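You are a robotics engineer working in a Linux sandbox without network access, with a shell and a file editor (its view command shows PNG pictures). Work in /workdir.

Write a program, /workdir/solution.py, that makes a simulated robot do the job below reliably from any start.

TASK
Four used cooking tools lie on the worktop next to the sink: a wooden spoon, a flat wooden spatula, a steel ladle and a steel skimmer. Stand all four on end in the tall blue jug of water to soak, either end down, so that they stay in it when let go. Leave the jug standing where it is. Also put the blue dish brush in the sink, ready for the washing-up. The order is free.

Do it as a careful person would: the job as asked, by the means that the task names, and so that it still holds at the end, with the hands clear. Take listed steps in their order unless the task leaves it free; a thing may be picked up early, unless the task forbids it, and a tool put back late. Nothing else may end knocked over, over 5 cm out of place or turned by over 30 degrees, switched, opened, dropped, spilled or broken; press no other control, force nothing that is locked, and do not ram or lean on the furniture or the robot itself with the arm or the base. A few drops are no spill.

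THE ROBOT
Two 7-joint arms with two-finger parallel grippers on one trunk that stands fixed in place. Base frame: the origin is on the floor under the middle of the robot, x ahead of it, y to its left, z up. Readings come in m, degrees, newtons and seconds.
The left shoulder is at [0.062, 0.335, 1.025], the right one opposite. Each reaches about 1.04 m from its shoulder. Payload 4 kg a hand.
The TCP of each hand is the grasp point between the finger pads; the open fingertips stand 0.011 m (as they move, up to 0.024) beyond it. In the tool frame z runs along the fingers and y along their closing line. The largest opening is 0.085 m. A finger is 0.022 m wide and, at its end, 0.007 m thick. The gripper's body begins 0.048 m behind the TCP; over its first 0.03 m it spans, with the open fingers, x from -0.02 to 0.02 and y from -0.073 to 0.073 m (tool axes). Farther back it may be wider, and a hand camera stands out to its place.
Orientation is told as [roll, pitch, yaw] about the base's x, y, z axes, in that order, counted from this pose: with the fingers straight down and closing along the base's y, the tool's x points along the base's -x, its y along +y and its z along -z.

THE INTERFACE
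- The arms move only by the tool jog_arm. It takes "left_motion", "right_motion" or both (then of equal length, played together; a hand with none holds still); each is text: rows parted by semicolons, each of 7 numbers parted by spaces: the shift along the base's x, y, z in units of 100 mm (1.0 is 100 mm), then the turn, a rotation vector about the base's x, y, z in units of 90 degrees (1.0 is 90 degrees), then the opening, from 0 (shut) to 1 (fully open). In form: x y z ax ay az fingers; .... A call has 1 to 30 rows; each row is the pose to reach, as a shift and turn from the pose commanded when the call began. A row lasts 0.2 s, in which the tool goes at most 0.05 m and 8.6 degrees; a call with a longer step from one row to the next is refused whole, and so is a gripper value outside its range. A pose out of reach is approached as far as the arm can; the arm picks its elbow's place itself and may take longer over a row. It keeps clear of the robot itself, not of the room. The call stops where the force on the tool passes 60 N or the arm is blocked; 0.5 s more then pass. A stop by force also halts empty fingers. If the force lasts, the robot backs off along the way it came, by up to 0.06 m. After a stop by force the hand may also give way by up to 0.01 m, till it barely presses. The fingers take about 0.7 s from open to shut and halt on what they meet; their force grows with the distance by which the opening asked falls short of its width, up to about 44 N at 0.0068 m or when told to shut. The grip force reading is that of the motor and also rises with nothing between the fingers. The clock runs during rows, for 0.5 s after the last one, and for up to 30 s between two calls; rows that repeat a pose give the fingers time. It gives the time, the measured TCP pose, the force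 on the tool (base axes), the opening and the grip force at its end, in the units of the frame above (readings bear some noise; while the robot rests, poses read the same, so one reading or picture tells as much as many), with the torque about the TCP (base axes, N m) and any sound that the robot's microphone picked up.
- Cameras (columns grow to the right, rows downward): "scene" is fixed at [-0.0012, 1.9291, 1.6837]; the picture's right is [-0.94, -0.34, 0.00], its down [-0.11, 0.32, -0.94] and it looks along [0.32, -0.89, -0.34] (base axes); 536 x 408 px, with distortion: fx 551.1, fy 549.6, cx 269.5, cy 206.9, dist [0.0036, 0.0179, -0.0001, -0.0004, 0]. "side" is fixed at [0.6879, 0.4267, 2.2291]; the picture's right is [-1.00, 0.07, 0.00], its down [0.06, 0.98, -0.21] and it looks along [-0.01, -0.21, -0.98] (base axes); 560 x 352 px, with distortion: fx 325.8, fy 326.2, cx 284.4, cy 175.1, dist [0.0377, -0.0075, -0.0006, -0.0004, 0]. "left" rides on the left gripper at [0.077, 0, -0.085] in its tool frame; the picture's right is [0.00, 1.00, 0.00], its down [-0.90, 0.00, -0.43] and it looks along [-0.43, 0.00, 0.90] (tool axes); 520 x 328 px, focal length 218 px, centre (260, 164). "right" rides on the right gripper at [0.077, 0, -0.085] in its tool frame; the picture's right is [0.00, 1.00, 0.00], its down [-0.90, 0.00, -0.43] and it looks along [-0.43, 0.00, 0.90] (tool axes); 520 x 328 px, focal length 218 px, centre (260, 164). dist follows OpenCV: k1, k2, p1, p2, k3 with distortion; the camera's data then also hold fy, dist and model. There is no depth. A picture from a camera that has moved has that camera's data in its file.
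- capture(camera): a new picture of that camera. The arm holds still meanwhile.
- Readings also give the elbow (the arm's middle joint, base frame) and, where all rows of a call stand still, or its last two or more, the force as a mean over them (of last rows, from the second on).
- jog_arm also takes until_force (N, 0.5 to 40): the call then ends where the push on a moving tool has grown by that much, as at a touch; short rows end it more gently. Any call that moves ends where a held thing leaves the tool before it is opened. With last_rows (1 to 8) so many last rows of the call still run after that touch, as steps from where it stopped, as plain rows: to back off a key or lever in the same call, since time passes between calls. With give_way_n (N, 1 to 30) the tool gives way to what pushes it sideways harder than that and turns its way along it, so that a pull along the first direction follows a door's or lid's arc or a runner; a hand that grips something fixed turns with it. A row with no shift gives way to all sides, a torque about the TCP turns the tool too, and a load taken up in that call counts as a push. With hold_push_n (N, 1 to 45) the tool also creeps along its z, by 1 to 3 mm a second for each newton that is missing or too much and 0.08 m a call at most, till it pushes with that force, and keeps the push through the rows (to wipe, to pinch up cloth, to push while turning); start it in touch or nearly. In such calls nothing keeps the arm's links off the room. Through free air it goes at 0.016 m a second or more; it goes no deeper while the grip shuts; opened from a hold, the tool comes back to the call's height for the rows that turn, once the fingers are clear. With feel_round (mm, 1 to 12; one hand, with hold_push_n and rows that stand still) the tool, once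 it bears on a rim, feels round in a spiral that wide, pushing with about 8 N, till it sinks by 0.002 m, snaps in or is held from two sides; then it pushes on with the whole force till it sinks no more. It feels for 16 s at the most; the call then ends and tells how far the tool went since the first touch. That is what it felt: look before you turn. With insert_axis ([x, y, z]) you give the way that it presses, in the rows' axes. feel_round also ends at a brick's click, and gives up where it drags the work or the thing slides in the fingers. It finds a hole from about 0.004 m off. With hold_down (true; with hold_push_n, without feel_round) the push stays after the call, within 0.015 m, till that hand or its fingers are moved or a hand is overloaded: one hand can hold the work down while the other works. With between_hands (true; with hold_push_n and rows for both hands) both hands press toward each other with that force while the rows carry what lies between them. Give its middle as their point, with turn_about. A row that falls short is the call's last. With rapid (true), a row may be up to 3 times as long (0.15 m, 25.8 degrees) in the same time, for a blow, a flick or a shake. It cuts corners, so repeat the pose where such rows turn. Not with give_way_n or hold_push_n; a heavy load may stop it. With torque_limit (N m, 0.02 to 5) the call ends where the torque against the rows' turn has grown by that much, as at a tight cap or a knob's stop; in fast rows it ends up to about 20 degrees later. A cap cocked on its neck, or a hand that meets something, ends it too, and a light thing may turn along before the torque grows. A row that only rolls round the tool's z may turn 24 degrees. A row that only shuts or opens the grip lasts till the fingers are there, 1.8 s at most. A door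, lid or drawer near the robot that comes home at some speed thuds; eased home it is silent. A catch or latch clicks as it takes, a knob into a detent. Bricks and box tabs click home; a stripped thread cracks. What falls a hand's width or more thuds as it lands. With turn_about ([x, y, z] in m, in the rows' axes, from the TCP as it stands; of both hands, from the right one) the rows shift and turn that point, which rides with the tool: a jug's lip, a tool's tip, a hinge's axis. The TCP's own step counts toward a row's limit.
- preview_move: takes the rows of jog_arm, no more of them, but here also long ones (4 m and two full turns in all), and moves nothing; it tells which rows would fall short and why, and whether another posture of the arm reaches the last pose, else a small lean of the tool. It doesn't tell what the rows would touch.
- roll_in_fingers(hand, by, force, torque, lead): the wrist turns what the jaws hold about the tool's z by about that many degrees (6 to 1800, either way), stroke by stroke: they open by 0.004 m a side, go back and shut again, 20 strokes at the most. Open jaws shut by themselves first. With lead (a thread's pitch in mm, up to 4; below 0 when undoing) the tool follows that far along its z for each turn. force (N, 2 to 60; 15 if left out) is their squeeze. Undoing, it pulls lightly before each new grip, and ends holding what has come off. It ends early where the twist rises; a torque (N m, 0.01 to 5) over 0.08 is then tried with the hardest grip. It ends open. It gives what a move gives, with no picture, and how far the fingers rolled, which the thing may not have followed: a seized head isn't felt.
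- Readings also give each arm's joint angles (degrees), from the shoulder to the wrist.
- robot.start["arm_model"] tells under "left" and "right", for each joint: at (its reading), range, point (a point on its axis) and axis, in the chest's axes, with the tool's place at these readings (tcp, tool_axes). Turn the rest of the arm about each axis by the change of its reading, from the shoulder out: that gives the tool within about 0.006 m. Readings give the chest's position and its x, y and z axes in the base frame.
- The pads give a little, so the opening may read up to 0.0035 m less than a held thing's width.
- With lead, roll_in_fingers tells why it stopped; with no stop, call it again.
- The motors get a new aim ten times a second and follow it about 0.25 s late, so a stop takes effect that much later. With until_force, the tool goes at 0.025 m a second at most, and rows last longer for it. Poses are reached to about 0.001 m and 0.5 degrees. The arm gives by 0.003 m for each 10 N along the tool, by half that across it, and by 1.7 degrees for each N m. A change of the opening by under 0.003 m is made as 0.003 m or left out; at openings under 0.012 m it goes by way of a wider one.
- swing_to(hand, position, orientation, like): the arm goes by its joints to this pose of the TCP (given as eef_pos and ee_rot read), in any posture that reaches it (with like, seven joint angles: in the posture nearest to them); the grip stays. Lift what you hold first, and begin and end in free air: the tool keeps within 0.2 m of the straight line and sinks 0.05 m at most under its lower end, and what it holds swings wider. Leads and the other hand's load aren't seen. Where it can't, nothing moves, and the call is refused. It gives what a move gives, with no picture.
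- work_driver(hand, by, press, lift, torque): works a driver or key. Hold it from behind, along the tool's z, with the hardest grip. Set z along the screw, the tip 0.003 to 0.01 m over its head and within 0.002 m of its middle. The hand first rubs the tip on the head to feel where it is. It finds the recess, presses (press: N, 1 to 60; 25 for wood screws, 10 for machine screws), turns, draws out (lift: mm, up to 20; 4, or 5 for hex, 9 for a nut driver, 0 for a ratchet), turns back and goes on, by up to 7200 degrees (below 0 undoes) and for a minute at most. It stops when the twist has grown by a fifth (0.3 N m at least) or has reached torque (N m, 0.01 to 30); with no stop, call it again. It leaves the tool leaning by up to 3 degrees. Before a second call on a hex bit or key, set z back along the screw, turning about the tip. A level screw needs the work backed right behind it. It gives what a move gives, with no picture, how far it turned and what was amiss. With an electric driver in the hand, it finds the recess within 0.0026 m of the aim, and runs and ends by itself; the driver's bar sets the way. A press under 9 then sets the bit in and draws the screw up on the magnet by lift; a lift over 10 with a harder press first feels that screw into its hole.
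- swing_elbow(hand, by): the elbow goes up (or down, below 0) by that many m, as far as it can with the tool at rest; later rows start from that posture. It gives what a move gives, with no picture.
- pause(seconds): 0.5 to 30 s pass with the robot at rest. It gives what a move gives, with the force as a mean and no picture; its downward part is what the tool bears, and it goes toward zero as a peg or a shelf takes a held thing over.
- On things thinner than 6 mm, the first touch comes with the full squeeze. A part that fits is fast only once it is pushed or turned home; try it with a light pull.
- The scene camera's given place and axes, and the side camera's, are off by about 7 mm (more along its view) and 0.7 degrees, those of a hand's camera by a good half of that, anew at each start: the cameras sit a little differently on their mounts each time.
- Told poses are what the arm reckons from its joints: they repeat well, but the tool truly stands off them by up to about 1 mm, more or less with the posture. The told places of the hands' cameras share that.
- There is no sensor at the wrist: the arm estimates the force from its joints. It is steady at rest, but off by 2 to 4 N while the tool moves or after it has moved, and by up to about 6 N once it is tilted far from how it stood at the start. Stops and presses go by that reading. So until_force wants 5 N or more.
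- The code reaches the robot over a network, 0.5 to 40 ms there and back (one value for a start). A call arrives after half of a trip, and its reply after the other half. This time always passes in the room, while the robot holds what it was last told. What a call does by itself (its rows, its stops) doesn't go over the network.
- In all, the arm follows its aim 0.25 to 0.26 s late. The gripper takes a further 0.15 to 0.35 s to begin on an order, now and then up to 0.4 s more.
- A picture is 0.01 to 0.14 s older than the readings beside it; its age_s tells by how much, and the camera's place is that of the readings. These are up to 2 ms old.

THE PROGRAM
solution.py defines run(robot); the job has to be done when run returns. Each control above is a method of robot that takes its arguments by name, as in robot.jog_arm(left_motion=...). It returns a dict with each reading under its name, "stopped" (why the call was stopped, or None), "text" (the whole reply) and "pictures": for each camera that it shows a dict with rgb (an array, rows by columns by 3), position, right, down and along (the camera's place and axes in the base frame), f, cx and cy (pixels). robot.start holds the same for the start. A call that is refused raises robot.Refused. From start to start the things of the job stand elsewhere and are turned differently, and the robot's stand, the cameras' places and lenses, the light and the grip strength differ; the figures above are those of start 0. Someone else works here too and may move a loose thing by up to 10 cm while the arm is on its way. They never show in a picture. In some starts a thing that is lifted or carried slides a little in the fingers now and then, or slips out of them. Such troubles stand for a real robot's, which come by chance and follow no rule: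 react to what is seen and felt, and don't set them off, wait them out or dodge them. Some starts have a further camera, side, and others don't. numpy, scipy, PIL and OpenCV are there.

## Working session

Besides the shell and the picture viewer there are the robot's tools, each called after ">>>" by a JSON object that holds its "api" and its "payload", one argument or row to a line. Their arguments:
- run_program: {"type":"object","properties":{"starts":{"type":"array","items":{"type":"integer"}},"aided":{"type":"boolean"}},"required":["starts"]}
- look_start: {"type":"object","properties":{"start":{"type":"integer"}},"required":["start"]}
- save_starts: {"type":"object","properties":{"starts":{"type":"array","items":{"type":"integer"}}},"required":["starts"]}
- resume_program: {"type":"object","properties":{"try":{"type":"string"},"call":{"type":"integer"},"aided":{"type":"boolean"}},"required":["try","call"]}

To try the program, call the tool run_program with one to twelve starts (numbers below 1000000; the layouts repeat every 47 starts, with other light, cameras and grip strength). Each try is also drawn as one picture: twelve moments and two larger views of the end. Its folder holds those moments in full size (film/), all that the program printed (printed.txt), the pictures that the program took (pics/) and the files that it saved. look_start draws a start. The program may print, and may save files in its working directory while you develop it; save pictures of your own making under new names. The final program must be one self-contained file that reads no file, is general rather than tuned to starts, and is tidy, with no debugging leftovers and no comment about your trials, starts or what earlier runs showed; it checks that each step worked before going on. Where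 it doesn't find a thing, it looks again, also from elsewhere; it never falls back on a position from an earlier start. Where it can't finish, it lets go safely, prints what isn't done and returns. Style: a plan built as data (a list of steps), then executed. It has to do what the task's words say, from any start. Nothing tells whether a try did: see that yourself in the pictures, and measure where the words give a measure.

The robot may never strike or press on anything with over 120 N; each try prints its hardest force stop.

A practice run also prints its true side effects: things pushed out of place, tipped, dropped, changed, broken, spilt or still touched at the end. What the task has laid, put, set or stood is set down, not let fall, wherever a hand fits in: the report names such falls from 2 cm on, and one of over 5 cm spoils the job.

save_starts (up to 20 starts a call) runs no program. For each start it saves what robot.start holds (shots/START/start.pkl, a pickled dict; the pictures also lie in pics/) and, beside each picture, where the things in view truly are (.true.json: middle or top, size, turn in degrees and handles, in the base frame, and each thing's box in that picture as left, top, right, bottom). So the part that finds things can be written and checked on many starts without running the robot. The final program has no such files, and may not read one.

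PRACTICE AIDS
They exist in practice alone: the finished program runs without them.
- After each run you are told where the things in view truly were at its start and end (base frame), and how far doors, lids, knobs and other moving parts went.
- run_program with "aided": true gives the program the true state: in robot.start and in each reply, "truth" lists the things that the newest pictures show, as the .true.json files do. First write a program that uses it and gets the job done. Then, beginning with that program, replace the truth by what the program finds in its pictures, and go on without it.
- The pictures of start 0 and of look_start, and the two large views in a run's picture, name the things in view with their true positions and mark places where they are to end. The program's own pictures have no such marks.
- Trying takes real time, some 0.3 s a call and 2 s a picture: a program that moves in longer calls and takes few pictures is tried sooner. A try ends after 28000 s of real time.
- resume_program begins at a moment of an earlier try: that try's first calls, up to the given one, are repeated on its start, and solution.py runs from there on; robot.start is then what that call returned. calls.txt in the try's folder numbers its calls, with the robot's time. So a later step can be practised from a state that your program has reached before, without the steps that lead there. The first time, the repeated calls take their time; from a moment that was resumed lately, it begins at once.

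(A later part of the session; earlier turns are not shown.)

```bash
cd /workdir && cat src/a_head.py src/b*.py src/c*.py
```

```text
"""Stand four cooking tools in the blue jug and put the dish brush in the sink.

The hands' cameras find the sink, the jug and the things by fitting known outlines to their pictures. Each tool is
pinched by its handle, swung upright, lowered loop first until it is felt on the jug's floor, and leant on the rim.
Lengths are in metres, angles in degrees; a pose is a 4 by 4 matrix; a ball is a row of x, y, z and its radius.
"""
import contextlib
import copy
import itertools
from dataclasses import dataclass

import cv2
import numpy as np
from scipy import optimize
from scipy.spatial.transform import Rotation

EX, EY, UP = np.eye(3)
FINGERS_DOWN = np.diag([-1.0, 1.0, -1.0])


class Trouble(Exception):
    """A step could not be done as planned."""


class NoWay(Trouble):
    """As things lie now, there is no plan for a step."""


# ---------------------------------------------------------------- geometry

def unit(v):
    return v / np.linalg.norm(v, axis=-1, keepdims=True)


def heading(degrees):
    """Level unit vector(s) at this angle from the x axis."""
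    a = np.radians(degrees)
    return np.stack([np.cos(a), np.sin(a), np.zeros_like(a)], -1)


def bearing(v):
    return np.degrees(np.arctan2(v[1], v[0]))


def wrap(degrees):
    return (degrees + 180.0) % 360.0 - 180.0


def turn(axis, degrees):
    return Rotation.from_rotvec(np.multiply.outer(np.radians(degrees), axis)).as_matrix()


def facing(yaw, tilt):
    """The axes of a hand with its camera on top, tilted up from fingers down toward this bearing."""
    return turn(UP, yaw) @ turn(EY, -tilt) @ turn(UP, 180) @ FINGERS_DOWN


def frame(position, axes=np.eye(3)):
    pose = np.eye(4)
    pose[:3, :3], pose[:3, 3] = axes, position
    return pose


def shifted(pose, shift):
    return frame(pose[:3, 3] + shift, pose[:3, :3])


def carry(pose, points):
    """Points given in a frame (or in each of a stack of frames), told in its parent."""
    if np.ndim(points) == 1:
        return pose[..., :3, :3] @ points + pose[..., :3, 3]
    return points @ np.swapaxes(pose[..., :3, :3], -1, -2) + pose[..., None, :3, 3]


def difference(a, b):
    """Shift and rotation vector that lead from pose a to pose b."""
    return b[:3, 3] - a[:3, 3], Rotation.from_matrix(b[:3, :3] @ a[:3, :3].T).as_rotvec()


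def between(a, b, step, step_degrees):
    """Evenly spaced poses after a, up to b."""
    shift, spin = difference(a, b)
    n = int(max(1, np.ceil(np.linalg.norm(shift) / step), np.ceil(np.degrees(np.linalg.norm(spin)) / step_degrees)))
    return [frame(a[:3, 3] + shift * k / n, Rotation.from_rotvec(spin * k / n).as_matrix() @ a[:3, :3])
            for k in range(1, n + 1)]


def beads(a, b, radius, spacing=None):
    """Balls that fill the rod from a to b."""
    n = int(np.ceil(np.linalg.norm(np.subtract(b, a)) / (spacing or 1.2 * radius))) + 1
    return np.c_[np.linspace(a, b, n), np.full(n, radius)]


def carry_balls(pose, balls):
    return np.c_[carry(pose, balls[:, :3]), balls[:, 3]]


def pieces(points, length):
    """A line through the points, cut into pieces of about this length, with four points on each."""
    run = np.append(0, np.cumsum(np.linalg.norm(np.diff(points, axis=0), axis=1)))
    n = 4 * max(1, round(run[-1] / length))
    stations = (np.arange(n) + 0.5) / n * run[-1]
    return np.stack([np.interp(stations, run, v) for v in np.transpose(points)], -1).reshape(-1, 4, 3)


def arc(centre, x_radius, y_radius, first, last):
    return centre + heading(np.linspace(first, last, 40)) * [x_radius, y_radius, 0]


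def silhouette(points, eye):
    """The closed line round a convex body's points, counterclockwise as seen from the eye."""
    sight = unit(eye - points.mean(0))
    across = unit(np.cross(sight, EX))
    flat = (points - eye) @ np.c_[np.cross(across, sight), across] / ((eye - points) @ sight)[:, None]
    hull = cv2.convexHull(1000 * flat.astype(np.float32), returnPoints=False).ravel()
    return points[np.append(hull, hull[0])]


# ---------------------------------------------------------------- shapes of the things and of the room

WORKTOP = 0.9
SINK_FLOOR = 0.73
JUG_FLOOR, JUG_RIM, JUG_INNER, JUG_OUTER = 0.009, 0.19, 0.043, 0.048
LOOP, LOOP_WIDTH = 0.032, 0.024
BOWL = ((1.0, -0.013), (0.77, 0.005), (0.4, 0.012))    # rings of the ladle's bowl: share of its width, height


@dataclass(frozen=True)
class Utensil:
    """A flat tool. Its frame lies at the end of its hanging loop, x toward its head, z across its flat."""
    name: str
    material: str
    length: float
    neck: float
    handle_width: float
    head_width: float
    head_thickness: float
    head: str

    @property
    def rest(self):
        """Height of its middle plane when it lies on a table."""
        return self.head_thickness / 2

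    def spine(self, s):
        return np.array([s, 0.0, 0.0])

    def half_width(self, s):
        """Half of the head's width at s."""
        t = (2 * s - self.length - self.neck) / (self.length - self.neck)
        return self.head_width / 2 * (np.abs(t) <= 1 if self.head == "blade" else np.sqrt(np.clip(1 - t * t, 0, 1)))

    @property
    def balls(self):
        r = max(0.006, 0.8 * self.rest)
        parts = [beads([0.004, 0, 0], [self.neck, 0, 0], 0.005, 0.009),
                 beads([0.016, -0.008, 0], [0.016, 0.008, 0], 0.004, 0.02)]
        for s in np.linspace(self.neck + r, self.length - r, 6):
            y = max(self.half_width(s) - r, 0)
            parts.append(beads([s, -y, 0], [s, y, 0], r, 0.016))
        return np.vstack(parts)

    def outline(self, eye):
        """Pieces of its outline, which run counterclockwise as seen from the eye."""
        w, h, start, end = self.handle_width / 2, self.head_width / 2, self.neck, self.length
        lines = [[[LOOP, -w, 0], [start, -w, 0]], [[start, w, 0], [LOOP, w, 0]],
                 arc(LOOP / 2 * EX, LOOP / 2, LOOP_WIDTH / 2, 40, 320)]
        if self.head == "blade":
            corners = [[start, -w, 0], [start, -h, 0], [end, -h, 0], [end, h, 0], [start, h, 0], [start, w, 0]]
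            lines += zip(corners, corners[1:])
        if self.head == "ribbed":
            lines += [[[s, -0.01, 0], [s, 0.01, 0]] for s in np.arange(start + 0.03, end - 0.03, 0.005)]
        if self.material == "grey":
            lines += [[[start + 0.007, -w, 0], [start + 0.007, w, 0]], [[LOOP, w, 0], [LOOP, -w, 0]]] * 2
        rings = [arc([(start + end) / 2, 0, z], share * (end - start) / 2, share * h, -166, 166)
                 for share, z in (BOWL if self.head == "bowl" else [(1.0, 0.0)])]
        if self.head == "bowl":
            lines.append(rings[1])
        if eye[2] < 0:
            lines = [line[::-1] for line in lines]
        if self.head != "blade":
            lines.append(silhouette(np.vstack(rings), eye))
        return np.vstack([pieces(line, 0.02) for line in lines])


@dataclass(frozen=True)
class Brush:
    """The dish brush. Its frame lies on the table under its tail, x toward its head."""
    name: str
    length: float = 0.25
    handle_width: float = 0.022
    rest: float = 0.0
    material: str = "blue"
    STATIONS = (0.005, 0.02, 0.06, 0.105, 0.125, 0.165, 0.195, 0.225)
    HEIGHTS = (0.007, 0.008, 0.013, 0.018, 0.022, 0.030, 0.032, 0.028)
    HALF_WIDTHS = (0.007, 0.012, 0.0135, 0.011, 0.010, 0.009, 0.009, 0.010)
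    BALANCE = 0.16    # the station at which it hangs level

    def spine(self, s):
        return np.array([s, 0 * s, np.interp(s, self.STATIONS, self.HEIGHTS)]).T

    @property
    def balls(self):
        s = np.linspace(0.01, 0.2, 14)
        handle = np.c_[self.spine(s), np.interp(s, self.STATIONS, self.HALF_WIDTHS)]
        return np.vstack([handle, [0.225, 0, 0.022, 0.025]])

    def outline(self, eye):
        s = np.linspace(0.012, 0.2, 30)
        across = np.outer(np.interp(s, self.STATIONS, self.HALF_WIDTHS), EY)
        lines = [self.spine(s) - across, arc([0.224, 0, 0.027], 0.02, 0.02, -140, 140), (self.spine(s) + across)[::-1],
                 arc(self.spine(0.011), 0.011, 0.011, 90, 270)]
        return np.vstack([pieces(line, 0.02) for line in lines])


class Jug:
    """Its frame lies on the table under its axis, x toward its handle."""
    material = "blue"
    HANDLE = np.array([[0.05, 0, 0.165], [0.085, 0, 0.165], [0.095, 0, 0.155],
                       [0.095, 0, 0.065], [0.085, 0, 0.055], [0.05, 0, 0.05]])

    def outline(self, eye):
        toward = bearing(eye)
        half = np.degrees(np.arccos(JUG_OUTER / max(np.hypot(*eye[:2]), 0.05)))
        foot = arc(0.003 * UP, JUG_OUTER - 0.003, JUG_OUTER - 0.003, toward - half, toward + half)
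        rim = arc(JUG_RIM * UP, JUG_OUTER, JUG_OUTER, toward + half, toward + 360 - half)
        return np.vstack([pieces(line, 0.02) for line in (foot, [foot[-1], rim[0]], rim, [rim[-1], foot[0]])])


class Kitchen:
    """Its frame lies on the floor under the middle of the sink, x toward the wall."""
    material = "grey"

    def outline(self, eye):
        corners = [(FRONT_EDGE, 0.5), (FRONT_EDGE, END_EDGE), (WALL, END_EDGE), (WALL, 0.5)]
        lines = list(zip(corners, corners[1:]))
        for x, y in ((0.186, 0.228), (-0.186, -0.228)):
            lines += [[(x, -0.8 * y), (x, 0.8 * y)], [(0.8 * x, y), (-0.8 * x, y)]]
        return np.vstack([pieces(np.c_[line, [WORKTOP] * 2], 0.07) for line in lines])


SPATULA = Utensil("wooden spatula", "wood", 0.320, 0.232, 0.012, 0.056, 0.004, "blade")
SPOON = Utensil("wooden spoon", "wood", 0.310, 0.230, 0.012, 0.050, 0.010, "oval")
LADLE = Utensil("ladle", "grey", 0.318, 0.242, 0.012, 0.076, 0.026, "bowl")
SKIMMER = Utensil("skimmer", "grey", 0.338, 0.242, 0.012, 0.096, 0.004, "ribbed")
BRUSH, JUG, KITCHEN = Brush("dish brush"), Jug(), Kitchen()

FRONT_EDGE, WALL, END_EDGE = -0.31, 0.353, -1.005
SINK_HALF = (0.173, 0.218)
FURNITURE = np.array([                                # boxes in the kitchen's frame, the sink unit first
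    [[FRONT_EDGE, END_EDGE, 0], [WALL, -SINK_HALF[1], WORKTOP]],
    [[FRONT_EDGE, SINK_HALF[1], 0], [WALL, 2, WORKTOP]],
    [[FRONT_EDGE, -0.3, 0], [-SINK_HALF[0], 0.3, WORKTOP + 0.003]],
    [[SINK_HALF[0], -0.3, 0], [WALL, 0.3, WORKTOP + 0.003]],
    [[FRONT_EDGE, -0.3, 0], [WALL, 0.3, SINK_FLOOR]],
    [[WALL, -2, 0], [1, 2, 3]],
    [[0.02, -0.025, 1.11], [0.27, 0.025, 1.28]],      # tap spout
    [[0.19, -0.11, 0.9], [0.29, 0.05, 1.15]],         # tap body and lever
    [[0.285, -0.765, 1.155], [WALL, -0.675, 1.25]],   # pan that hangs on the wall
    [[0.315, -0.735, 1.25], [WALL, -0.705, 1.45]],    # its handle
    [[0.28, -0.96, 1.44], [WALL, -0.25, 1.55]],       # hook rail
    [[0.15, -1.05, 1.6], [WALL, 0.3, 2.0]],           # shelf
    [[0.0, 0.25, 1.4], [WALL, 2, 2.2]],               # wall cupboard
    [[-0.25, 0.33, 0.9], [WALL, 2, 1.3]],             # things beyond the sink
])
# Boxes in the base frame: what the arms keep out of until the sink is found, and the robot's own trunk.
UNEXPLORED = np.array([[[0.2, -2, 0], [2, 2, 1.08]], [[0.7, -2, 0], [2, 2, 3]],
                       [[-2, 0.9, 0], [2, 2, 3]], [[-2, -2, 0], [2, -0.9, 3]]])
TRUNK = np.array([[[-0.12, -0.43, 0.0], [0.15, 0.43, 0.76]], [[-0.14, -0.05, 0.7], [0.02, 0.05, 1.7]],
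                  [[-0.14, -0.1, 1.45], [0.1, 0.1, 1.75]]])
JUG_FITTINGS = np.vstack([beads(a, b, 0.009) for a, b in zip(JUG.HANDLE, JUG.HANDLE[1:])] + [[-0.055, 0, 0.183, 0.007]])
JUG_BALLS = np.vstack([beads([0, 0, 0.02], [0, 0, 0.17], 0.052, 0.02), JUG_FITTINGS])


# ---------------------------------------------------------------- the arms

CAMERA_PLACE = np.array([0.077, 0.0, -0.085])
CAMERA_AXES = np.array([[0.0, -0.902, -0.431], [1.0, 0.0, 0.0], [0.0, -0.431, 0.902]])


def fingertip_reach(opening):
    """How far the fingertips stand beyond the TCP."""
    return 0.0245 - 0.057 * (1 - np.sqrt(1 - ((opening / 2 - 0.005) / 0.057) ** 2))


def euler_zyz(m, sign):
    return (np.arctan2(sign * m[..., 1, 2], sign * m[..., 0, 2]),
            sign * np.arccos(np.clip(m[..., 2, 2], -1, 1)),
            np.arctan2(sign * m[..., 2, 1], -sign * m[..., 2, 0]))


class Arm:
    """One arm: its kinematics, its newest readings and its plain motions."""

    UPPER, FORE, HAND = 0.4208, 0.3143, 0.3095
    STRETCH = 0.729
    SWIVELS = np.radians(np.arange(-80.0, 81.0, 10.0)) + 1e-3

    def __init__(self, robot, side):
        self.robot, self.side = robot, side
        model = robot.start["arm_model"][side]
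        chest = frame(robot.start["chest position"], np.transpose(robot.start["chest axes"]))
        self.model_joints = np.array(model["at"])
        self.limits = np.array(model["range"])
        self.joint_points = carry(chest, np.array(model["point"]))
        self.joint_axes = unit(np.array(model["axis"]) @ chest[:3, :3].T)
        self.model_tcp = chest @ frame(model["tcp"], np.transpose(model["tool_axes"]))
        self.shoulder = np.append(self.joint_points[0, :2], self.joint_points[1, 2])
        mirror = np.sign(self.joint_axes[0, 2])
        self.signs = np.array([mirror, 1, -mirror, 1, -mirror, 1, -mirror])
        self.opening = 0.085
        self.mount = np.eye(4)     # how the hand's camera is off its told place
        self.read(robot.start)

    def read(self, reply):
        angles = Rotation.from_euler("xyz", reply[self.side + "_ee_rot"], degrees=True)
        self.pose = frame(reply[self.side + "_eef_pos"], angles.as_matrix() @ FINGERS_DOWN)
        self.joints = np.array(reply[self.side + "_joint angles"])
        self.width = reply[self.side + "_gripper_width"]
        return reply["stopped"]

    def forward(self, joints):
        """Elbow places and TCP poses for rows of joint angles."""
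        pose = np.tile(np.eye(4), (len(joints), 1, 1))
        for i, (point, axis) in enumerate(zip(self.joint_points, self.joint_axes)):
            if i == 3:
                elbow = carry(pose, point)
            step = np.tile(np.eye(4), (len(joints), 1, 1))
            step[:, :3, :3] = turn(axis, joints[:, i] - self.model_joints[i])
            step[:, :3, 3] = point - step[:, :3, :3] @ point
            pose = pose @ step
        return elbow, pose @ self.model_tcp

    def extension(self, pose):
        """Distance from the shoulder to the wrist at this TCP pose."""
        return np.linalg.norm(pose[..., :3, 3] - self.HAND * pose[..., :3, 2] - self.shoulder, axis=-1)

    def postures(self, pose):
        """Joint angles that reach a pose with the elbow up, the easiest first, and their strain."""
        if not 0.27 < self.extension(pose) < self.STRETCH:
            return np.zeros((0, 7)), np.zeros(0)
        reach = pose[:3, 3] - self.HAND * pose[:3, 2] - self.shoulder
        d, along = np.linalg.norm(reach), unit(reach)
        rise = unit(UP - along * along[2])
        run = (d * d + self.UPPER ** 2 - self.FORE ** 2) / (2 * d)
        elbow = run * along + np.sqrt(self.UPPER ** 2 - run ** 2) * (
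            np.outer(np.cos(self.SWIVELS), rise) + np.outer(np.sin(self.SWIVELS), np.cross(along, rise)))
        upper, fore = unit(elbow), unit(reach - elbow)
        hinge = unit(np.cross(upper, fore))
        at_shoulder = np.stack([np.cross(hinge, upper), hinge, upper], -1)
        at_wrist = np.stack([np.cross(hinge, fore), hinge, fore], 1) @ pose[:3, :3] @ np.diag([-1.0, -1.0, 1.0])
        bend = np.arccos(np.sum(upper * fore, -1))
        joints = np.degrees(np.vstack([np.stack([*euler_zyz(at_shoulder, a), bend, *euler_zyz(at_wrist, b)], -1)
                                       for a in (1, -1) for b in (1, -1)])) * self.signs
        room = np.minimum(joints - self.limits[:, 0], self.limits[:, 1] - joints)
        strain = (np.tile(self.SWIVELS, 4) ** 2 + ((joints[:, [0, 2, 4]] / 120) ** 2).sum(1)
                  + (np.clip(1 - np.c_[room, np.abs(joints[:, 5])] / 25, 0, None) ** 2).sum(1))
        order = [i for i in np.argsort(strain) if room[i].min() > 4]
        return joints[order], strain[order]

    def stages(self, start, goal):
        """Postures that cut a straight joint move into swings that are short and do not sag."""
        for n in range(1, 8):
            heights = self.forward(np.linspace(start, goal, 6 * n + 1))[1][:, 2, 3]
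            sag = max(min(heights[k], heights[k + 6]) - heights[k:k + 7].min() for k in range(0, 6 * n, 6))
            if np.abs(goal - start).max() / n < 100 and sag < 0.03:
                break
        return list(np.linspace(start, goal, n + 1)[1:])

    def rows(self, poses):
        return "; ".join(" ".join("%.4f" % v for v in (*shift * 10, *spin / (np.pi / 2), self.opening / 0.085))
                         for shift, spin in (difference(self.pose, pose) for pose in poses))

    def glide(self, waypoints, step=0.025, step_degrees=5.0, **options):
        """Go through the waypoints in straight lines; gives the reason for a stop, or None."""
        poses = []
        for waypoint in waypoints:
            poses += between(poses[-1] if poses else self.pose, waypoint, step, step_degrees)
        for first in range(0, len(poses), 30):
            batch = poses[first:first + 30]
            if first and np.linalg.norm(batch[0][:3, 3] - self.pose[:3, 3]) > step + 0.015:
                return "fell short"
            stopped = self.read(self.robot.jog_arm(**{self.side + "_motion": self.rows(batch)}, **options))
            if stopped:
                return stopped
        return None

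    def can_glide(self, waypoints):
        """Whether the arm can go through the waypoints from its present posture."""
        reply = self.robot.preview_move(**{self.side + "_motion": self.rows(waypoints)})
        return "every row is in reach" in reply["text"]

    def set_fingers(self, opening):
        self.opening = opening
        self.read(self.robot.jog_arm(**{self.side + "_motion": self.rows([self.pose] * 3)}))

    def swing(self, pose, joints):
        m = pose[:3, :3] @ FINGERS_DOWN
        yaw = np.degrees(np.arctan2(m[1, 0], m[0, 0]))
        m = turn(UP, -yaw) @ m
        angles = [np.degrees(np.arctan2(-m[1, 2], m[1, 1])), np.degrees(np.arctan2(-m[2, 0], m[0, 0])), yaw]
        return self.read(self.robot.swing_to(hand=self.side, position=pose[:3, 3].tolist(),
                                             orientation=[float(a) for a in angles], like=joints.tolist()))
```

```bash
cd /workdir && cat src/d*.py src/e*.py
```

```text
# ---------------------------------------------------------------- what is where, and what is in the way

NOTHING = np.zeros((0, 4))


def finger_balls(opening):
    tip = fingertip_reach(opening)
    return np.array([[x, side * (opening / 2 + 0.004), tip - back, 0.005]
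                     for side in (1, -1) for x in (0.006, -0.006) for back in (0.005, 0.017, 0.029)])


def hand_balls(opening):
    tip = fingertip_reach(opening)
    links = [[0, side * y, z, r] for side in (1, -1)
             for y, z, r in ((opening / 2 + 0.011, tip - 0.05, 0.016), (0.022 + 0.42 * opening, -0.047, 0.019),
                             (0.042 + 0.13 * opening, -0.072, 0.02), (0, -0.06, 0.021))]
    cameras = [[0.082, 0.01, -0.103, 0.02], [0.082, -0.01, -0.103, 0.02], [0.055, 0, -0.12, 0.015],
               [0.055, 0.025, -0.16, 0.026], [0.055, -0.025, -0.16, 0.026]]
    return np.vstack([links, cameras, [0, 0, -0.095, 0.034], beads([0, 0, -0.13], [0, 0, -0.31], 0.046)])


def link_balls(arm, elbows, poses):
    """Balls round the upper arm and the forearm, for each of a stack of postures."""
    wrists = poses[:, :3, 3] - arm.HAND * poses[:, :3, 2]
    t = np.linspace(0, 1, 6)[None, :, None]
    centres = np.concatenate([arm.shoulder + (0.3 + 0.7 * t) * (elbows - arm.shoulder)[:, None],
                              elbows[:, None] + t * (wrists - elbows)[:, None]], 1)
    return np.concatenate([centres, np.full((*centres.shape[:2], 1), 0.06)], -1)


def ride(poses, balls):
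    """Balls that ride on each of a stack of poses."""
    radii = np.broadcast_to(balls[:, 3:], (len(poses), len(balls), 1))
    return np.concatenate([carry(poses, balls[:, :3]), radii], -1)


def gap_to_boxes(points, radii, boxes):
    out = np.maximum(boxes[:, 0] - points[..., None, :], points[..., None, :] - boxes[:, 1])
    distance = np.linalg.norm(np.maximum(out, 0), axis=-1) + np.minimum(out.max(-1), 0)
    return (distance.min(-1) - radii).min(-1)


def gap_to_balls(balls, others):
    if not len(others):
        return np.full(len(balls), 1.0)
    points = balls[..., :3]
    square = (points ** 2).sum(-1)[..., None] + (others[:, :3] ** 2).sum(-1) - 2 * points @ others[:, :3].T
    return (np.sqrt(np.maximum(square, 0)) - others[:, 3] - balls[..., 3:]).min((-1, -2))


class World:
    """The places of the room and its things. Gaps are told for stacks of balls, one value for each stack row."""

    def __init__(self):
        self.kitchen = None
        self.jug = None
        self.lying = {}
        self.soaking = {}
        self.clutter = NOTHING

    @contextlib.contextmanager
    def lacking(self, thing):
        """For a while, the world as it will be once this thing is picked up."""
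        pose = self.lying.pop(thing)
        try:
            yield
        finally:
            self.lying[thing] = pose

    def spot(self, x, y, z=WORKTOP):
        return carry(self.kitchen, np.array([x, y, z]))

    def local(self, points):
        return carry(np.linalg.inv(self.kitchen), points)

    def furniture_gap(self, balls):
        if self.kitchen is None:
            return gap_to_boxes(balls[..., :3], balls[..., 3], UNEXPLORED)
        return gap_to_boxes(self.local(balls[..., :3]), balls[..., 3], FURNITURE)

    def jug_gap(self, balls):
        if self.jug is None:
            return np.full(len(balls), 1.0)
        offset = balls[..., :3] - self.jug[:3, 3]
        section = np.stack([np.hypot(offset[..., 0], offset[..., 1]), offset[..., 2]], -1)
        wall = gap_to_boxes(section, balls[..., 3], np.array([[[JUG_INNER, 0], [JUG_OUTER, JUG_RIM]]]))
        return np.minimum(wall, gap_to_balls(balls, carry_balls(self.jug, JUG_FITTINGS)))

    def balls_of(self, places, but=None):
        return np.vstack([NOTHING] + [carry_balls(pose, thing.balls) for thing, pose in places.items() if thing != but])

    def cover(self, but):
        """Balls that fill the jug and all the things but one."""
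        jug = NOTHING if self.jug is None else carry_balls(self.jug, JUG_BALLS)
        return np.vstack([jug, self.balls_of(self.lying, but), self.balls_of(self.soaking, but)])

    def soaking_gap(self, balls):
        return gap_to_balls(balls, self.balls_of(self.soaking))

    def lying_gap(self, balls, but=None):
        return gap_to_balls(balls, np.vstack([self.clutter, self.balls_of(self.lying, but)]))

    def loose_gap(self, balls, but=None):
        return np.minimum.reduce([self.jug_gap(balls), self.soaking_gap(balls), self.lying_gap(balls, but)])

    def gap(self, balls, but=None):
        return np.minimum(self.furniture_gap(balls), self.loose_gap(balls, but))

    def is_pinned(self, tool):
        """Whether the loop of another tool lies on this one's head."""
        loops = [carry(np.linalg.inv(self.lying[tool]) @ pose, LOOP / 2 * EX)
                 for other, pose in self.lying.items() if other not in (tool, BRUSH)]
        return tool is not BRUSH and any(abs(y) < tool.half_width(s) for s, y, _ in loops)

    def over_worktop(self, points, margin):
        """Whether points lie over the bare worktop beside the sink, by this margin."""
        x, y = np.moveaxis(self.local(points), -1, 0)[:2]
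        return (x > FRONT_EDGE + margin) & (x < WALL - margin) & (y > END_EDGE + margin) & (y < -0.27 - margin)


# ---------------------------------------------------------------- planning

LIFT = 0.045    # how high a thing is lifted straight off the worktop


@dataclass
class Grasp:
    arm: Arm
    thing: object
    pose: np.ndarray      # the TCP as the fingers shut
    hold: np.ndarray      # the thing in the hand's frame
    opening: float
    floor_gap: float      # the lowest fingertip corner over the worktop
    way: tuple            # station, flip, pitch, roll, skew
    cost: float
    onward: tuple = ()    # TCP poses that are to follow the lift


def make_grasp(arm, thing, place, way):
    """The grasp at a station along the handle, with the hand pitched along it, rolled about it and skewed across it."""
    station, flip, pitch, roll, skew = way
    line = unit(place[:3, 0] * [1, 1, 0])
    x = turn(UP, skew) @ line * flip
    axes = np.c_[x, np.cross(x, UP), -UP] @ turn(EX, roll) @ turn(EY, pitch)
    contact = carry(place, thing.spine(station))
    width = thing.handle_width
    slack = 0.026 if thing is BRUSH else 0.02
    opening = min(0.085, (width + 0.022 * abs(np.sin(np.radians(skew)))) / np.cos(np.radians(skew)) + slack)
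    shut = fingertip_reach(width)
    droop = max(0.011 * abs(axes[2, 0]) + (w / 2 + 0.007) * abs(axes[2, 1]) + (shut - fingertip_reach(w)) * axes[2, 2]
                for w in np.linspace(width, opening, 4))
    room = contact[2] - WORKTOP - droop
    bite = min(0.022 if thing is BRUSH else 0.008, (room - 0.0008) / -axes[2, 2])
    pose = frame(contact + axes[:, 2] * (bite - shut), axes)
    aligned = frame(contact) @ frame([0, 0, 0], turn(UP, skew)) @ frame(-contact) @ place
    if thing is BRUSH:
        cost = ((station - BRUSH.BALANCE) / 0.05) ** 2 + (pitch / 35) ** 2 + (roll / 20) ** 2 + (skew / 15) ** 2
        cost += 4 * (1 - bite / 0.022) ** 2 + 200 * (bite < 0.002)
    else:
        play = np.clip((contact[2] - WORKTOP - 0.001) / 0.003, 0.3, 2.5)
        cost = abs(station - thing.neck + 0.017) / 0.05
        cost += (pitch / 8 / max(play, 0.7)) ** 2 + (roll / 4 / play) ** 2 + (skew / 12) ** 2
    cost += 0.2 * (flip < 0)
    return Grasp(arm, thing, pose, np.linalg.inv(pose) @ aligned, opening, room + bite * axes[2, 2], way, cost)


def back_off(pose, distance):
    return shifted(pose, -distance * pose[:3, 2])


def lifted(arm, pose, height):
    """A pose higher up: first along the pads, and drawn toward the shoulder as far as the arm's length demands."""
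    inward, closing = unit((arm.shoulder - pose[:3, 3]) * [1, 1, 0]), pose[:3, 1]
    slant = -closing[2] * closing * [1, 1, 0] / max(1 - closing[2] ** 2, 0.4)
    for pull in np.arange(0.0, 0.2, 0.005):
        result = shifted(pose, height * UP + min(height, 0.025) * slant + pull * inward)
        if arm.extension(result) < min(arm.STRETCH - 0.003, max(arm.extension(pose), 0.715)):
            break
    return result


def upright(hold, yaw):
    """The axes of a held tool that stands on its loop while the fingers point along this bearing."""
    back = heading(yaw) * np.sign(hold[2, 2])
    return np.c_[UP, np.cross(back, UP), back]


class Planner:
    """Chooses grasps, places and ways that the arms reach and that keep clear of the room."""

    def __init__(self, world, arms):
        self.world, self.arms = world, arms
        self.random = np.random.default_rng(0)

    def postures(self, arm, poses):
        """Joint angles for each of the poses that lead on smoothly from where the arm stands, or None."""
        stages, cost, last = [], np.zeros(1), arm.joints[None]
        for pose in poses:
            options, strain = arm.postures(pose)
            if not len(options):
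                return None
            steps = np.abs(last[:, None] - options)
            total = cost[:, None] + ((steps / (70 if stages else 130)) ** 2).sum(-1)
            if stages:
                total += 1e3 * (steps.max(-1) > 80)
            stages.append((options, total.argmin(0)))
            cost, last = total.min(0) + strain / np.sqrt(len(poses)), options
        for pick in [i for i in np.argsort(cost) if cost[i] < 1e3][:6]:
            chain = []
            for options, before in stages[::-1]:
                chain.insert(0, options[pick])
                pick = before[pick]
            if self.world.gap(link_balls(arm, *arm.forward(np.array(chain)))).min() > 0.03:
                return np.array(chain)
        return None

    def reaches(self, arm, poses):
        return self.postures(arm, poses) is not None

    def hand_gap(self, poses, opening, but=None):
        """The least gap of the hand; its fingertips may come down to the furniture."""
        poses = np.array(poses)
        return min(self.world.gap(ride(poses, hand_balls(opening)), but).min(),
                   self.world.loose_gap(ride(poses, finger_balls(opening)), but).min() + 0.004)

    def grasp_is_free(self, grasp):
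        arm, pose = grasp.arm, grasp.pose
        if arm.extension(pose) > arm.STRETCH - 0.005:
            return False
        poses = [lifted(arm, pose, 0.05), lifted(arm, pose, 0.025), pose]
        if self.hand_gap(poses, grasp.opening, grasp.thing) < 0.006:
            return False
        own = carry_balls(pose @ grasp.hold, grasp.thing.balls)
        if gap_to_balls(ride(pose[None], hand_balls(grasp.opening)), own)[0] < 0.003:
            return False
        if grasp.way[4] and not self.may_swivel(grasp):
            return False
        return self.reaches(arm, poses)

    def may_swivel(self, grasp):
        """Whether the thing has room to turn into line as the fingers shut on it askew."""
        sweep = between(self.world.lying[grasp.thing], grasp.pose @ grasp.hold, 1.0, 8.0)
        balls = ride(np.array([shifted(pose, 0.02 * UP) for pose in sweep]), grasp.thing.balls)
        return self.world.gap(balls, grasp.thing).min() > 0.003

    def nearest_arm(self, point):
        return min(self.arms, key=lambda arm: np.linalg.norm(arm.shoulder - point))

    def finishers(self, thing):
        """The arms that may take a thing to its goal."""
        return self.arms if thing is BRUSH else [self.nearest_arm(self.world.jug[:3, 3])]

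    def grasps(self, arms, thing, place, ways, limit):
        """The free grasps among the ways, the soundest first."""
        options = [make_grasp(arm, thing, place, way) for way in ways for arm in arms]
        options = [g for g in options if g.cost < limit and g.arm.extension(g.pose) < g.arm.STRETCH]
        for grasp in options:
            grasp.cost += 30 * max(0.0, grasp.arm.extension(grasp.pose) - 0.7)
        return (g for g in sorted(options, key=lambda g: g.cost) if self.grasp_is_free(g))

    # -- ways through the air

    def robot_gap(self, arm, balls):
        """Gaps from the trunk and from the other arm."""
        other = next(a for a in self.arms if a is not arm)
        limbs = np.vstack([link_balls(other, *other.forward(other.joints[None]))[0],
                           carry_balls(other.pose, hand_balls(other.width)),
                           beads(other.shoulder, other.shoulder - 0.28 * UP, 0.06)])
        return np.minimum(gap_to_boxes(balls[..., :3], balls[..., 3], TRUNK), gap_to_balls(balls, limbs))

    def body_gap(self, arm, joints, load):
        """Gaps of the arm, its hand and its load from everything, for rows of joint angles."""
        elbows, poses = arm.forward(joints)
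        riders = ride(poses, np.vstack([hand_balls(arm.width), finger_balls(arm.width)[::3], load]))
        balls = np.concatenate([riders, link_balls(arm, elbows, poses)], 1)
        column = beads(arm.shoulder + 0.05 * UP, arm.shoulder - 0.28 * UP, 0.06)
        return np.minimum.reduce([self.world.gap(balls), self.robot_gap(arm, balls), gap_to_balls(riders, column)])

    def is_clear(self, arm, corners, load):
        """Whether straight joint moves between these postures keep clear of everything, and carry a load steadily."""
        path = np.vstack([np.linspace(a, b, int(np.abs(b - a).max() / 4) + 2) for a, b in zip(corners, corners[1:])])
        ends = path[[0, -1]]
        if len(load):
            poses = arm.forward(path)[1]
            up = poses[:, 2, :3]
            sway = np.linalg.norm(up[:, None] - up[[0, -1]], axis=-1).sum(1) - np.linalg.norm(up[-1] - up[0])
            if sway.max() > 0.45 or not self.over_furniture(poses[:, :3, 3]):
                return False
        from_ends = np.abs(path[:, None] - ends).max(-1)
        near_ends = (self.body_gap(arm, ends, load) - 0.004 + 0.0005 * from_ends).min(1)
        wanted = np.minimum(0.02 if len(load) else 0.035, near_ends)
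        return all((self.body_gap(arm, path[k::4], load) > wanted[k::4]).all() for k in range(min(4, len(path))))

    def route(self, arm, goal, load):
        """Postures between which straight joint moves lead clear of everything to the goal, or None."""
        start = arm.joints
        if self.is_clear(arm, [start, goal], load):
            return [goal]
        spreads = np.repeat([0.1, 0.2, 0.4, 0.6, 1.0], 50)
        for spread, detour in itertools.product(spreads, (self.shifted_vias, self.bent_vias)):
            vias = detour(arm, goal, np.sort(self.random.uniform(0, 1, self.random.integers(1, 4))), spread)
            if self.is_clear(arm, [start, *vias, goal], load):
                return [*vias, goal]
        return None

    def bent_vias(self, arm, goal, shares, spread):
        """Postures at these shares of the way to the goal, with the joints bent aside at random."""
        bend = 40 * spread * (self.random.normal(size=7) * [0.6, 0.6, 0.4, 0.8, 0.5, 1, 0.5] - np.eye(7)[1])
        vias = arm.joints + np.outer(shares, goal - arm.joints) + bend
        return np.clip(vias, arm.limits[:, 0] + 12, arm.limits[:, 1] - 5)

    def shifted_vias(self, arm, goal, shares, spread):
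        """Postures at these shares of the way to the goal, with the hand kept steady and drawn up and in at random."""
        vias = arm.joints + np.outer(shares, goal - arm.joints)
        ups = arm.forward(np.array([arm.joints, goal]))[1][:, 2, :3]
        pull, rise, aside = 0.12 * spread * (self.random.normal(size=3) + [1.5, 0.7, 0])
        for via, pose, share in zip(vias, arm.forward(vias)[1], shares):
            inward = unit((arm.shoulder - pose[:3, 3]) * [1, 1, 0])
            steadying = Rotation.from_rotvec(np.cross(ups[0] + share * (ups[1] - ups[0]), pose[2, :3])).as_matrix()
            place = pose[:3, 3] + pull * inward + rise * UP + aside * np.cross(UP, inward)
            options, _ = arm.postures(frame(place, pose[:3, :3] @ steadying))
            via[:] = min(options, key=lambda option: np.linalg.norm(option - via), default=via)
        return vias

    def is_roomy(self, arm, poses, load):
        """Whether straight moves through these TCP poses keep the shut hand and its load clear of everything."""
        path = np.array([poses[0]] + [p for a, b in zip(poses, poses[1:]) for p in between(a, b, 0.02, 6.0)])
        balls = ride(path, np.vstack([hand_balls(0.012), load]))
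        gaps = self.world.gap(balls)
        return gaps.min() > min(0.02, gaps[0] - 0.003) and arm.extension(path).min() > 0.3

    def over_furniture(self, points):
        """Whether a load on this path stays over the worktop or the sink, as far as its ends do."""
        x, y = self.world.local(points).T[:2]
        inside = np.minimum(x - FRONT_EDGE, y - END_EDGE)
        return inside.min() > min(0.05, inside[0] - 0.02, inside[-1] - 0.02)

    def vantage(self, arm, target, distance, axes):
        """A pose near these axes from which the empty hand's camera sees the target, or None."""
        sideways = unit(np.cross(target - arm.shoulder, UP))
        sight = unit(CAMERA_AXES @ [0.0, -0.15, 1.0])
        for tilt, farther in itertools.product((0, 10, -10, 20, 30, 40, 50), (0.0, 0.05, 0.1)):
            leaning = turn(sideways, tilt) @ axes
            pose = frame(target - leaning @ (CAMERA_PLACE + (distance + farther) * sight), leaning)
            joints = self.postures(arm, [pose])
            if joints is not None and self.body_gap(arm, joints, NOTHING)[0] > 0.03:
                return pose
        return None

    # -- into the jug

    def raising(self, arm, tool, start, hold):
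        """TCP poses that swing a lifted tool upright over the worktop, with the jug in the camera's view; or None."""
        world, load, jug = self.world, carry_balls(hold, tool.balls), self.world.jug[:3, 3]
        options = []
        xs, ys = np.arange(-0.18, 0.13, 0.04), np.arange(-0.88, -0.35, 0.04)
        for x, y, askew in itertools.product(xs, ys, range(-40, 41, 10)):
            spot = world.spot(x, y, WORKTOP + 0.04)
            yaw = bearing(spot - arm.shoulder) + askew
            pose = frame(spot, upright(hold, yaw)) @ np.linalg.inv(hold)
            aside = abs(wrap(bearing(jug - carry(pose, CAMERA_PLACE)) - yaw))
            distance = np.linalg.norm((jug - spot)[:2])
            if distance > 0.17 and 0.33 < arm.extension(pose) < 0.7:
                swing = wrap(yaw - bearing((start @ hold)[:3, 0]))
                cost = 4 * np.linalg.norm((spot - start[:3, 3])[:2]) + (askew / 60) ** 2 + (swing / 150) ** 2
                cost += 2 * abs(distance - 0.27) + min(((aside - 36) / 7) ** 2, 3) + 8 * max(0.0, -0.1 - x, -0.8 - y)
                options.append((cost, swing, pose))
        for _, swing, stand in sorted(options, key=lambda option: option[0])[:60:2]:
            tilting = difference(start, frame(stand[:3, 3], turn(UP, -swing) @ stand[:3, :3]))[1]
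            for clearance in (0.04, 0.07):
                poses = [start]
                for share in np.linspace(0, 1, 7)[1:]:
                    axes = turn(UP, share * swing) @ Rotation.from_rotvec(share * tilting).as_matrix() @ start[:3, :3]
                    pose = frame(start[:3, 3] + share * (stand - start)[:3, 3], axes)
                    poses.append(shifted(pose, (WORKTOP + clearance - carry(pose, load[:, :3])[:, 2].min()) * UP))
                if self.is_roomy(arm, poses, load) and self.reaches(arm, poses[::2]):
                    return poses[1:]
        return None

    def insertion(self, arm, tool, hold, blocked=(), quick=False):
        """TCP poses that bring a tool to the jug, lower it in loop first and lean it on the rim; or None."""
        floor = self.world.jug[:3, 3] + JUG_FLOOR * UP
        away = bearing(floor - arm.shoulder)
        taken = [bearing(pose[:3, 0]) for pose in self.world.soaking.values()] + 2 * list(blocked)
        from_hand = np.linalg.inv(hold)
        options = []
        sides, approaches = range(-120, 121, 20), range(-45, 46, 15)
        for side, approach, lean, tip_in in itertools.product(sides, approaches, (21, 17, 12, 7), (0, 7, 14)):
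            if abs(side - approach) > 95:
                continue
            toward, forward = heading(away + side), np.cross(heading(away), UP)
            tilts = [turn(forward, tip_in), turn(forward, tip_in), turn(forward, tip_in / 3),
                     turn(np.cross(UP, toward), 3), turn(np.cross(UP, toward), lean)]
            entry = floor - 0.008 * toward + (JUG_RIM + 0.015) * UP
            tips = [entry - 0.12 * heading(away) + 0.01 * UP, entry, floor - 0.02 * toward + 0.09 * UP,
                    floor - 0.028 * toward, floor - 0.028 * toward]
            axes = upright(hold, away + approach)
            poses = np.array([frame(tip, tilt @ axes) @ from_hand for tip, tilt in zip(tips, tilts)])
            stretch = arm.extension(poses).max()
            if stretch < arm.STRETCH - 0.004:
                crowding = sum(max(0.0, 1 - abs(wrap(away + side - other)) / 45) for other in taken)
                head = np.append(floor + 0.07 * toward + 0.265 * UP, tool.head_width / 2)
                crowding += 2 * np.clip(1 - self.world.furniture_gap(head[None]) / 0.03, 0, 2)
                cost = ((abs(side) - 20) / 60) ** 2 + (approach / 60) ** 2 + ((side - approach) / 90) ** 2
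                cost += 3 * crowding + ((21 - lean) / 8) ** 2 + tip_in / 20 + 20 * max(0.0, stretch - 0.71)
                options.append((cost, poses))
        best, least = None, np.inf
        for cost, poses in sorted(options, key=lambda option: option[0]):
            if cost >= least or (quick and best is not None):
                break
            cost += self.insertion_risk(tool, hold, poses)
            if cost < least and self.reaches(arm, poses):
                best, least = poses, cost
        return best

    def way_up(self, arm, goal, load):
        """TCP poses for straight moves that take an upright tool up and round to the goal, or None."""
        shift, spin = difference(arm.pose, goal)
        inward = unit((arm.shoulder - goal[:3, 3]) * [1, 1, 0])
        for share, pull in itertools.product((0.5, 0.2), (0.0, 0.04, 0.08)):
            via = frame(arm.pose[:3, 3] + shift * [share, share, 0.6] + pull * inward,
                        Rotation.from_rotvec(share * spin).as_matrix() @ arm.pose[:3, :3])
            if self.is_roomy(arm, [arm.pose, via, goal], load):
                return [via, goal]
        return None

    def insertion_risk(self, thing, hold, poses):
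        """A cost for passing near the jug, the wall and the tools that already stand in it."""
        world = self.world
        path = np.array([poses[0]] + [p for a, b in zip(poses, poses[1:]) for p in between(a, b, 0.025, 7.0)])
        hand = ride(np.array([*path, back_off(poses[-1], 0.04)]), np.vstack([hand_balls(0.03), finger_balls(0.02)]))
        tool = ride(path @ hold, thing.balls)
        firm = min(world.jug_gap(hand).min() - 0.003, world.jug_gap(tool).min() + 0.003,
                   world.furniture_gap(hand).min() - 0.01, world.furniture_gap(tool[:, 8:]).min() - 0.006)
        if firm < 0:
            return np.inf
        nearness = [max(0.0, 1 - firm / 0.008), max(0.0, 1 - world.soaking_gap(hand).min() / 0.015),
                    max(0.0, 1 - world.soaking_gap(tool[:-2]).min() / 0.008),
                    max(0.0, -world.soaking_gap(tool[-2:]).min() / 0.008)]
        return np.dot([1.0, 2.0, 1.0, 0.5], np.square(nearness))

    # -- into the sink, or onto the worktop

    def sink_placement(self, arm, hold):
        """TCP poses over the sink and on its floor that lay the brush down; None if there are none."""
        options = []
        xs, ys = np.linspace(-0.1, 0.1, 7), np.linspace(-0.13, 0.13, 7)
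        for x, y, yaw, tilt in itertools.product(xs, ys, range(0, 360, 15), (0, 7, -7, 14, -14)):
            ends = np.abs([x, y]) + np.abs(heading(float(yaw))[:2]) * BRUSH.length / 2
            spare = (np.array(SINK_HALF) - 0.045 - ends).min()
            if spare > 0:
                rise = abs(np.sin(np.radians(tilt))) * BRUSH.length / 2
                middle = self.world.kitchen @ frame([x, y, SINK_FLOOR + rise], turn(UP, yaw) @ turn(EY, tilt))
                pose = middle @ frame([-BRUSH.length / 2, 0, 0]) @ np.linalg.inv(hold)
                if arm.extension(pose) < arm.STRETCH - 0.005:
                    askew = wrap(bearing(pose[:3, 0] + pose[:3, 2] * [1, 1, 0]) - bearing(pose[:3, 3] - arm.shoulder))
                    cost = abs(tilt) / 5 + (askew / 120) ** 2 + 2 * y - 10 * min(spare, 0.03)
                    options.append((cost + 30 * max(0.0, arm.extension(pose) - 0.7), pose))
        for _, pose in sorted(options, key=lambda option: option[0]):
            if self.hand_gap([pose], 0.05) < 0.012:
                continue
            poses = [lifted(arm, pose, height) for height in (0.22, 0.15, 0.08, 0.03)] + [pose]
            brush_gap = self.world.gap(ride(np.array(poses[:-1]) @ hold, BRUSH.balls)).min()
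            if min(self.hand_gap(poses[:-1], 0.05), brush_gap) > 0.02 and self.reaches(arm, poses):
                return np.array(poses)
        return None

    def way_on(self, grasp):
        """The first poses after the lift, if the thing can be taken to its goal from this grasp; else None."""
        arm, thing, hold = grasp.arm, grasp.thing, grasp.hold
        if thing is BRUSH:
            return None if self.sink_placement(arm, hold) is None else ()
        if self.insertion(arm, thing, hold, quick=True) is None:
            return None
        with self.world.lacking(thing):
            return self.raising(arm, thing, lifted(arm, grasp.pose, LIFT), hold)

    def final_move(self, thing, place, limit):
        """The soundest grasp from which the thing can go straight to its goal, or None."""
        if thing is BRUSH:
            stations = BRUSH.BALANCE + np.array([0, -0.015, 0.01])
            ways = itertools.product(stations, (1, -1), range(0, 51, 10), range(-24, 25, 8), (0, 15, -15))
        else:
            ways = itertools.product([thing.neck - 0.017], [1], range(-15, 16, 5), range(-12, 13, 4), [0])
        failures = dict.fromkeys(self.arms, 0)
        for grasp in self.grasps(self.finishers(thing), thing, place, ways, limit):
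            if failures[grasp.arm] < 5:
                grasp.onward = self.way_on(grasp)
                if grasp.onward is not None:
                    return grasp
                failures[grasp.arm] += 1
        return None

    def relay_grasps(self, thing):
        """A few free grasps for each arm at each station along the handle, the soundest first."""
        if thing is BRUSH:
            stations, rolls = (0.05, 0.08, 0.11, 0.14, BRUSH.BALANCE), range(-48, 49, 8)
        else:
            stations, rolls = (0.055, 0.1, 0.15, 0.19, thing.neck - 0.017), range(-24, 25, 8)
        found = []
        for arm, station in itertools.product(self.arms, stations):
            ways = itertools.product([station], (1, -1), range(0, 56, 5), rolls, range(-60, 61, 15))
            found += itertools.islice(self.grasps([arm], thing, self.world.lying[thing], ways, 120), 3)
        return sorted(found, key=lambda grasp: grasp.cost)

    def relay_place(self, grasp):
        """A place where this grasp can lay the thing down handily for the final move, or None."""
        world, thing, arm = self.world, grasp.thing, grasp.arm
        held = grasp.pose @ grasp.hold
        middle = carry(held, thing.spine(thing.length / 2)) * [1, 1, 0]
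        options = []
        xs, ys = np.arange(-0.22, 0.2, 0.04), np.arange(-0.9, -0.3, 0.04)
        for x, y, yaw in itertools.product(xs, ys, range(-120, 121, 20)):
            spot = world.spot(x, y, 0)
            move = frame(spot, turn(UP, yaw)) @ frame(-middle)
            pose, place = move @ grasp.pose, move @ held
            neck = carry(place, thing.spine(BRUSH.BALANCE if thing is BRUSH else thing.neck))
            distance = min(np.linalg.norm((neck - a.shoulder)[:2]) for a in self.finishers(thing))
            in_reach = arm.extension(pose) < arm.STRETCH - 0.01
            if in_reach and world.over_worktop(carry(place, thing.balls[:, :3]), 0.035).all():
                cost = np.linalg.norm(spot - middle) + abs(yaw) / 300 + 4 * max(0.0, distance - 0.64)
                options.append((cost, pose, place))
        tried = 0
        for _, pose, place in sorted(options, key=lambda option: option[0]):
            balls = carry_balls(place, thing.balls)[None]
            poses = [lifted(arm, pose, 0.05), pose]
            if (world.lying_gap(balls, thing)[0] > 0.025 and world.jug_gap(balls)[0] > 0.05
                    and self.hand_gap(poses, grasp.opening, thing) > 0.006 and self.reaches(arm, poses)):
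                if self.final_move(thing, place, 1.5) is not None:
                    return place
                tried += 1
                if tried > 12:
                    break
        return None

    def next_move(self, thing):
        """A grasp, and the place at which to lay the thing down again if it cannot yet go to its goal."""
        grasp = self.final_move(thing, self.world.lying[thing], 5.0 if thing is BRUSH else 1.5)
        if grasp is not None:
            return grasp, None
        for grasp in self.relay_grasps(thing):
            place = self.relay_place(grasp)
            if place is not None:
                return grasp, place
        raise NoWay("there is no way to take the %s" % thing.name)
```

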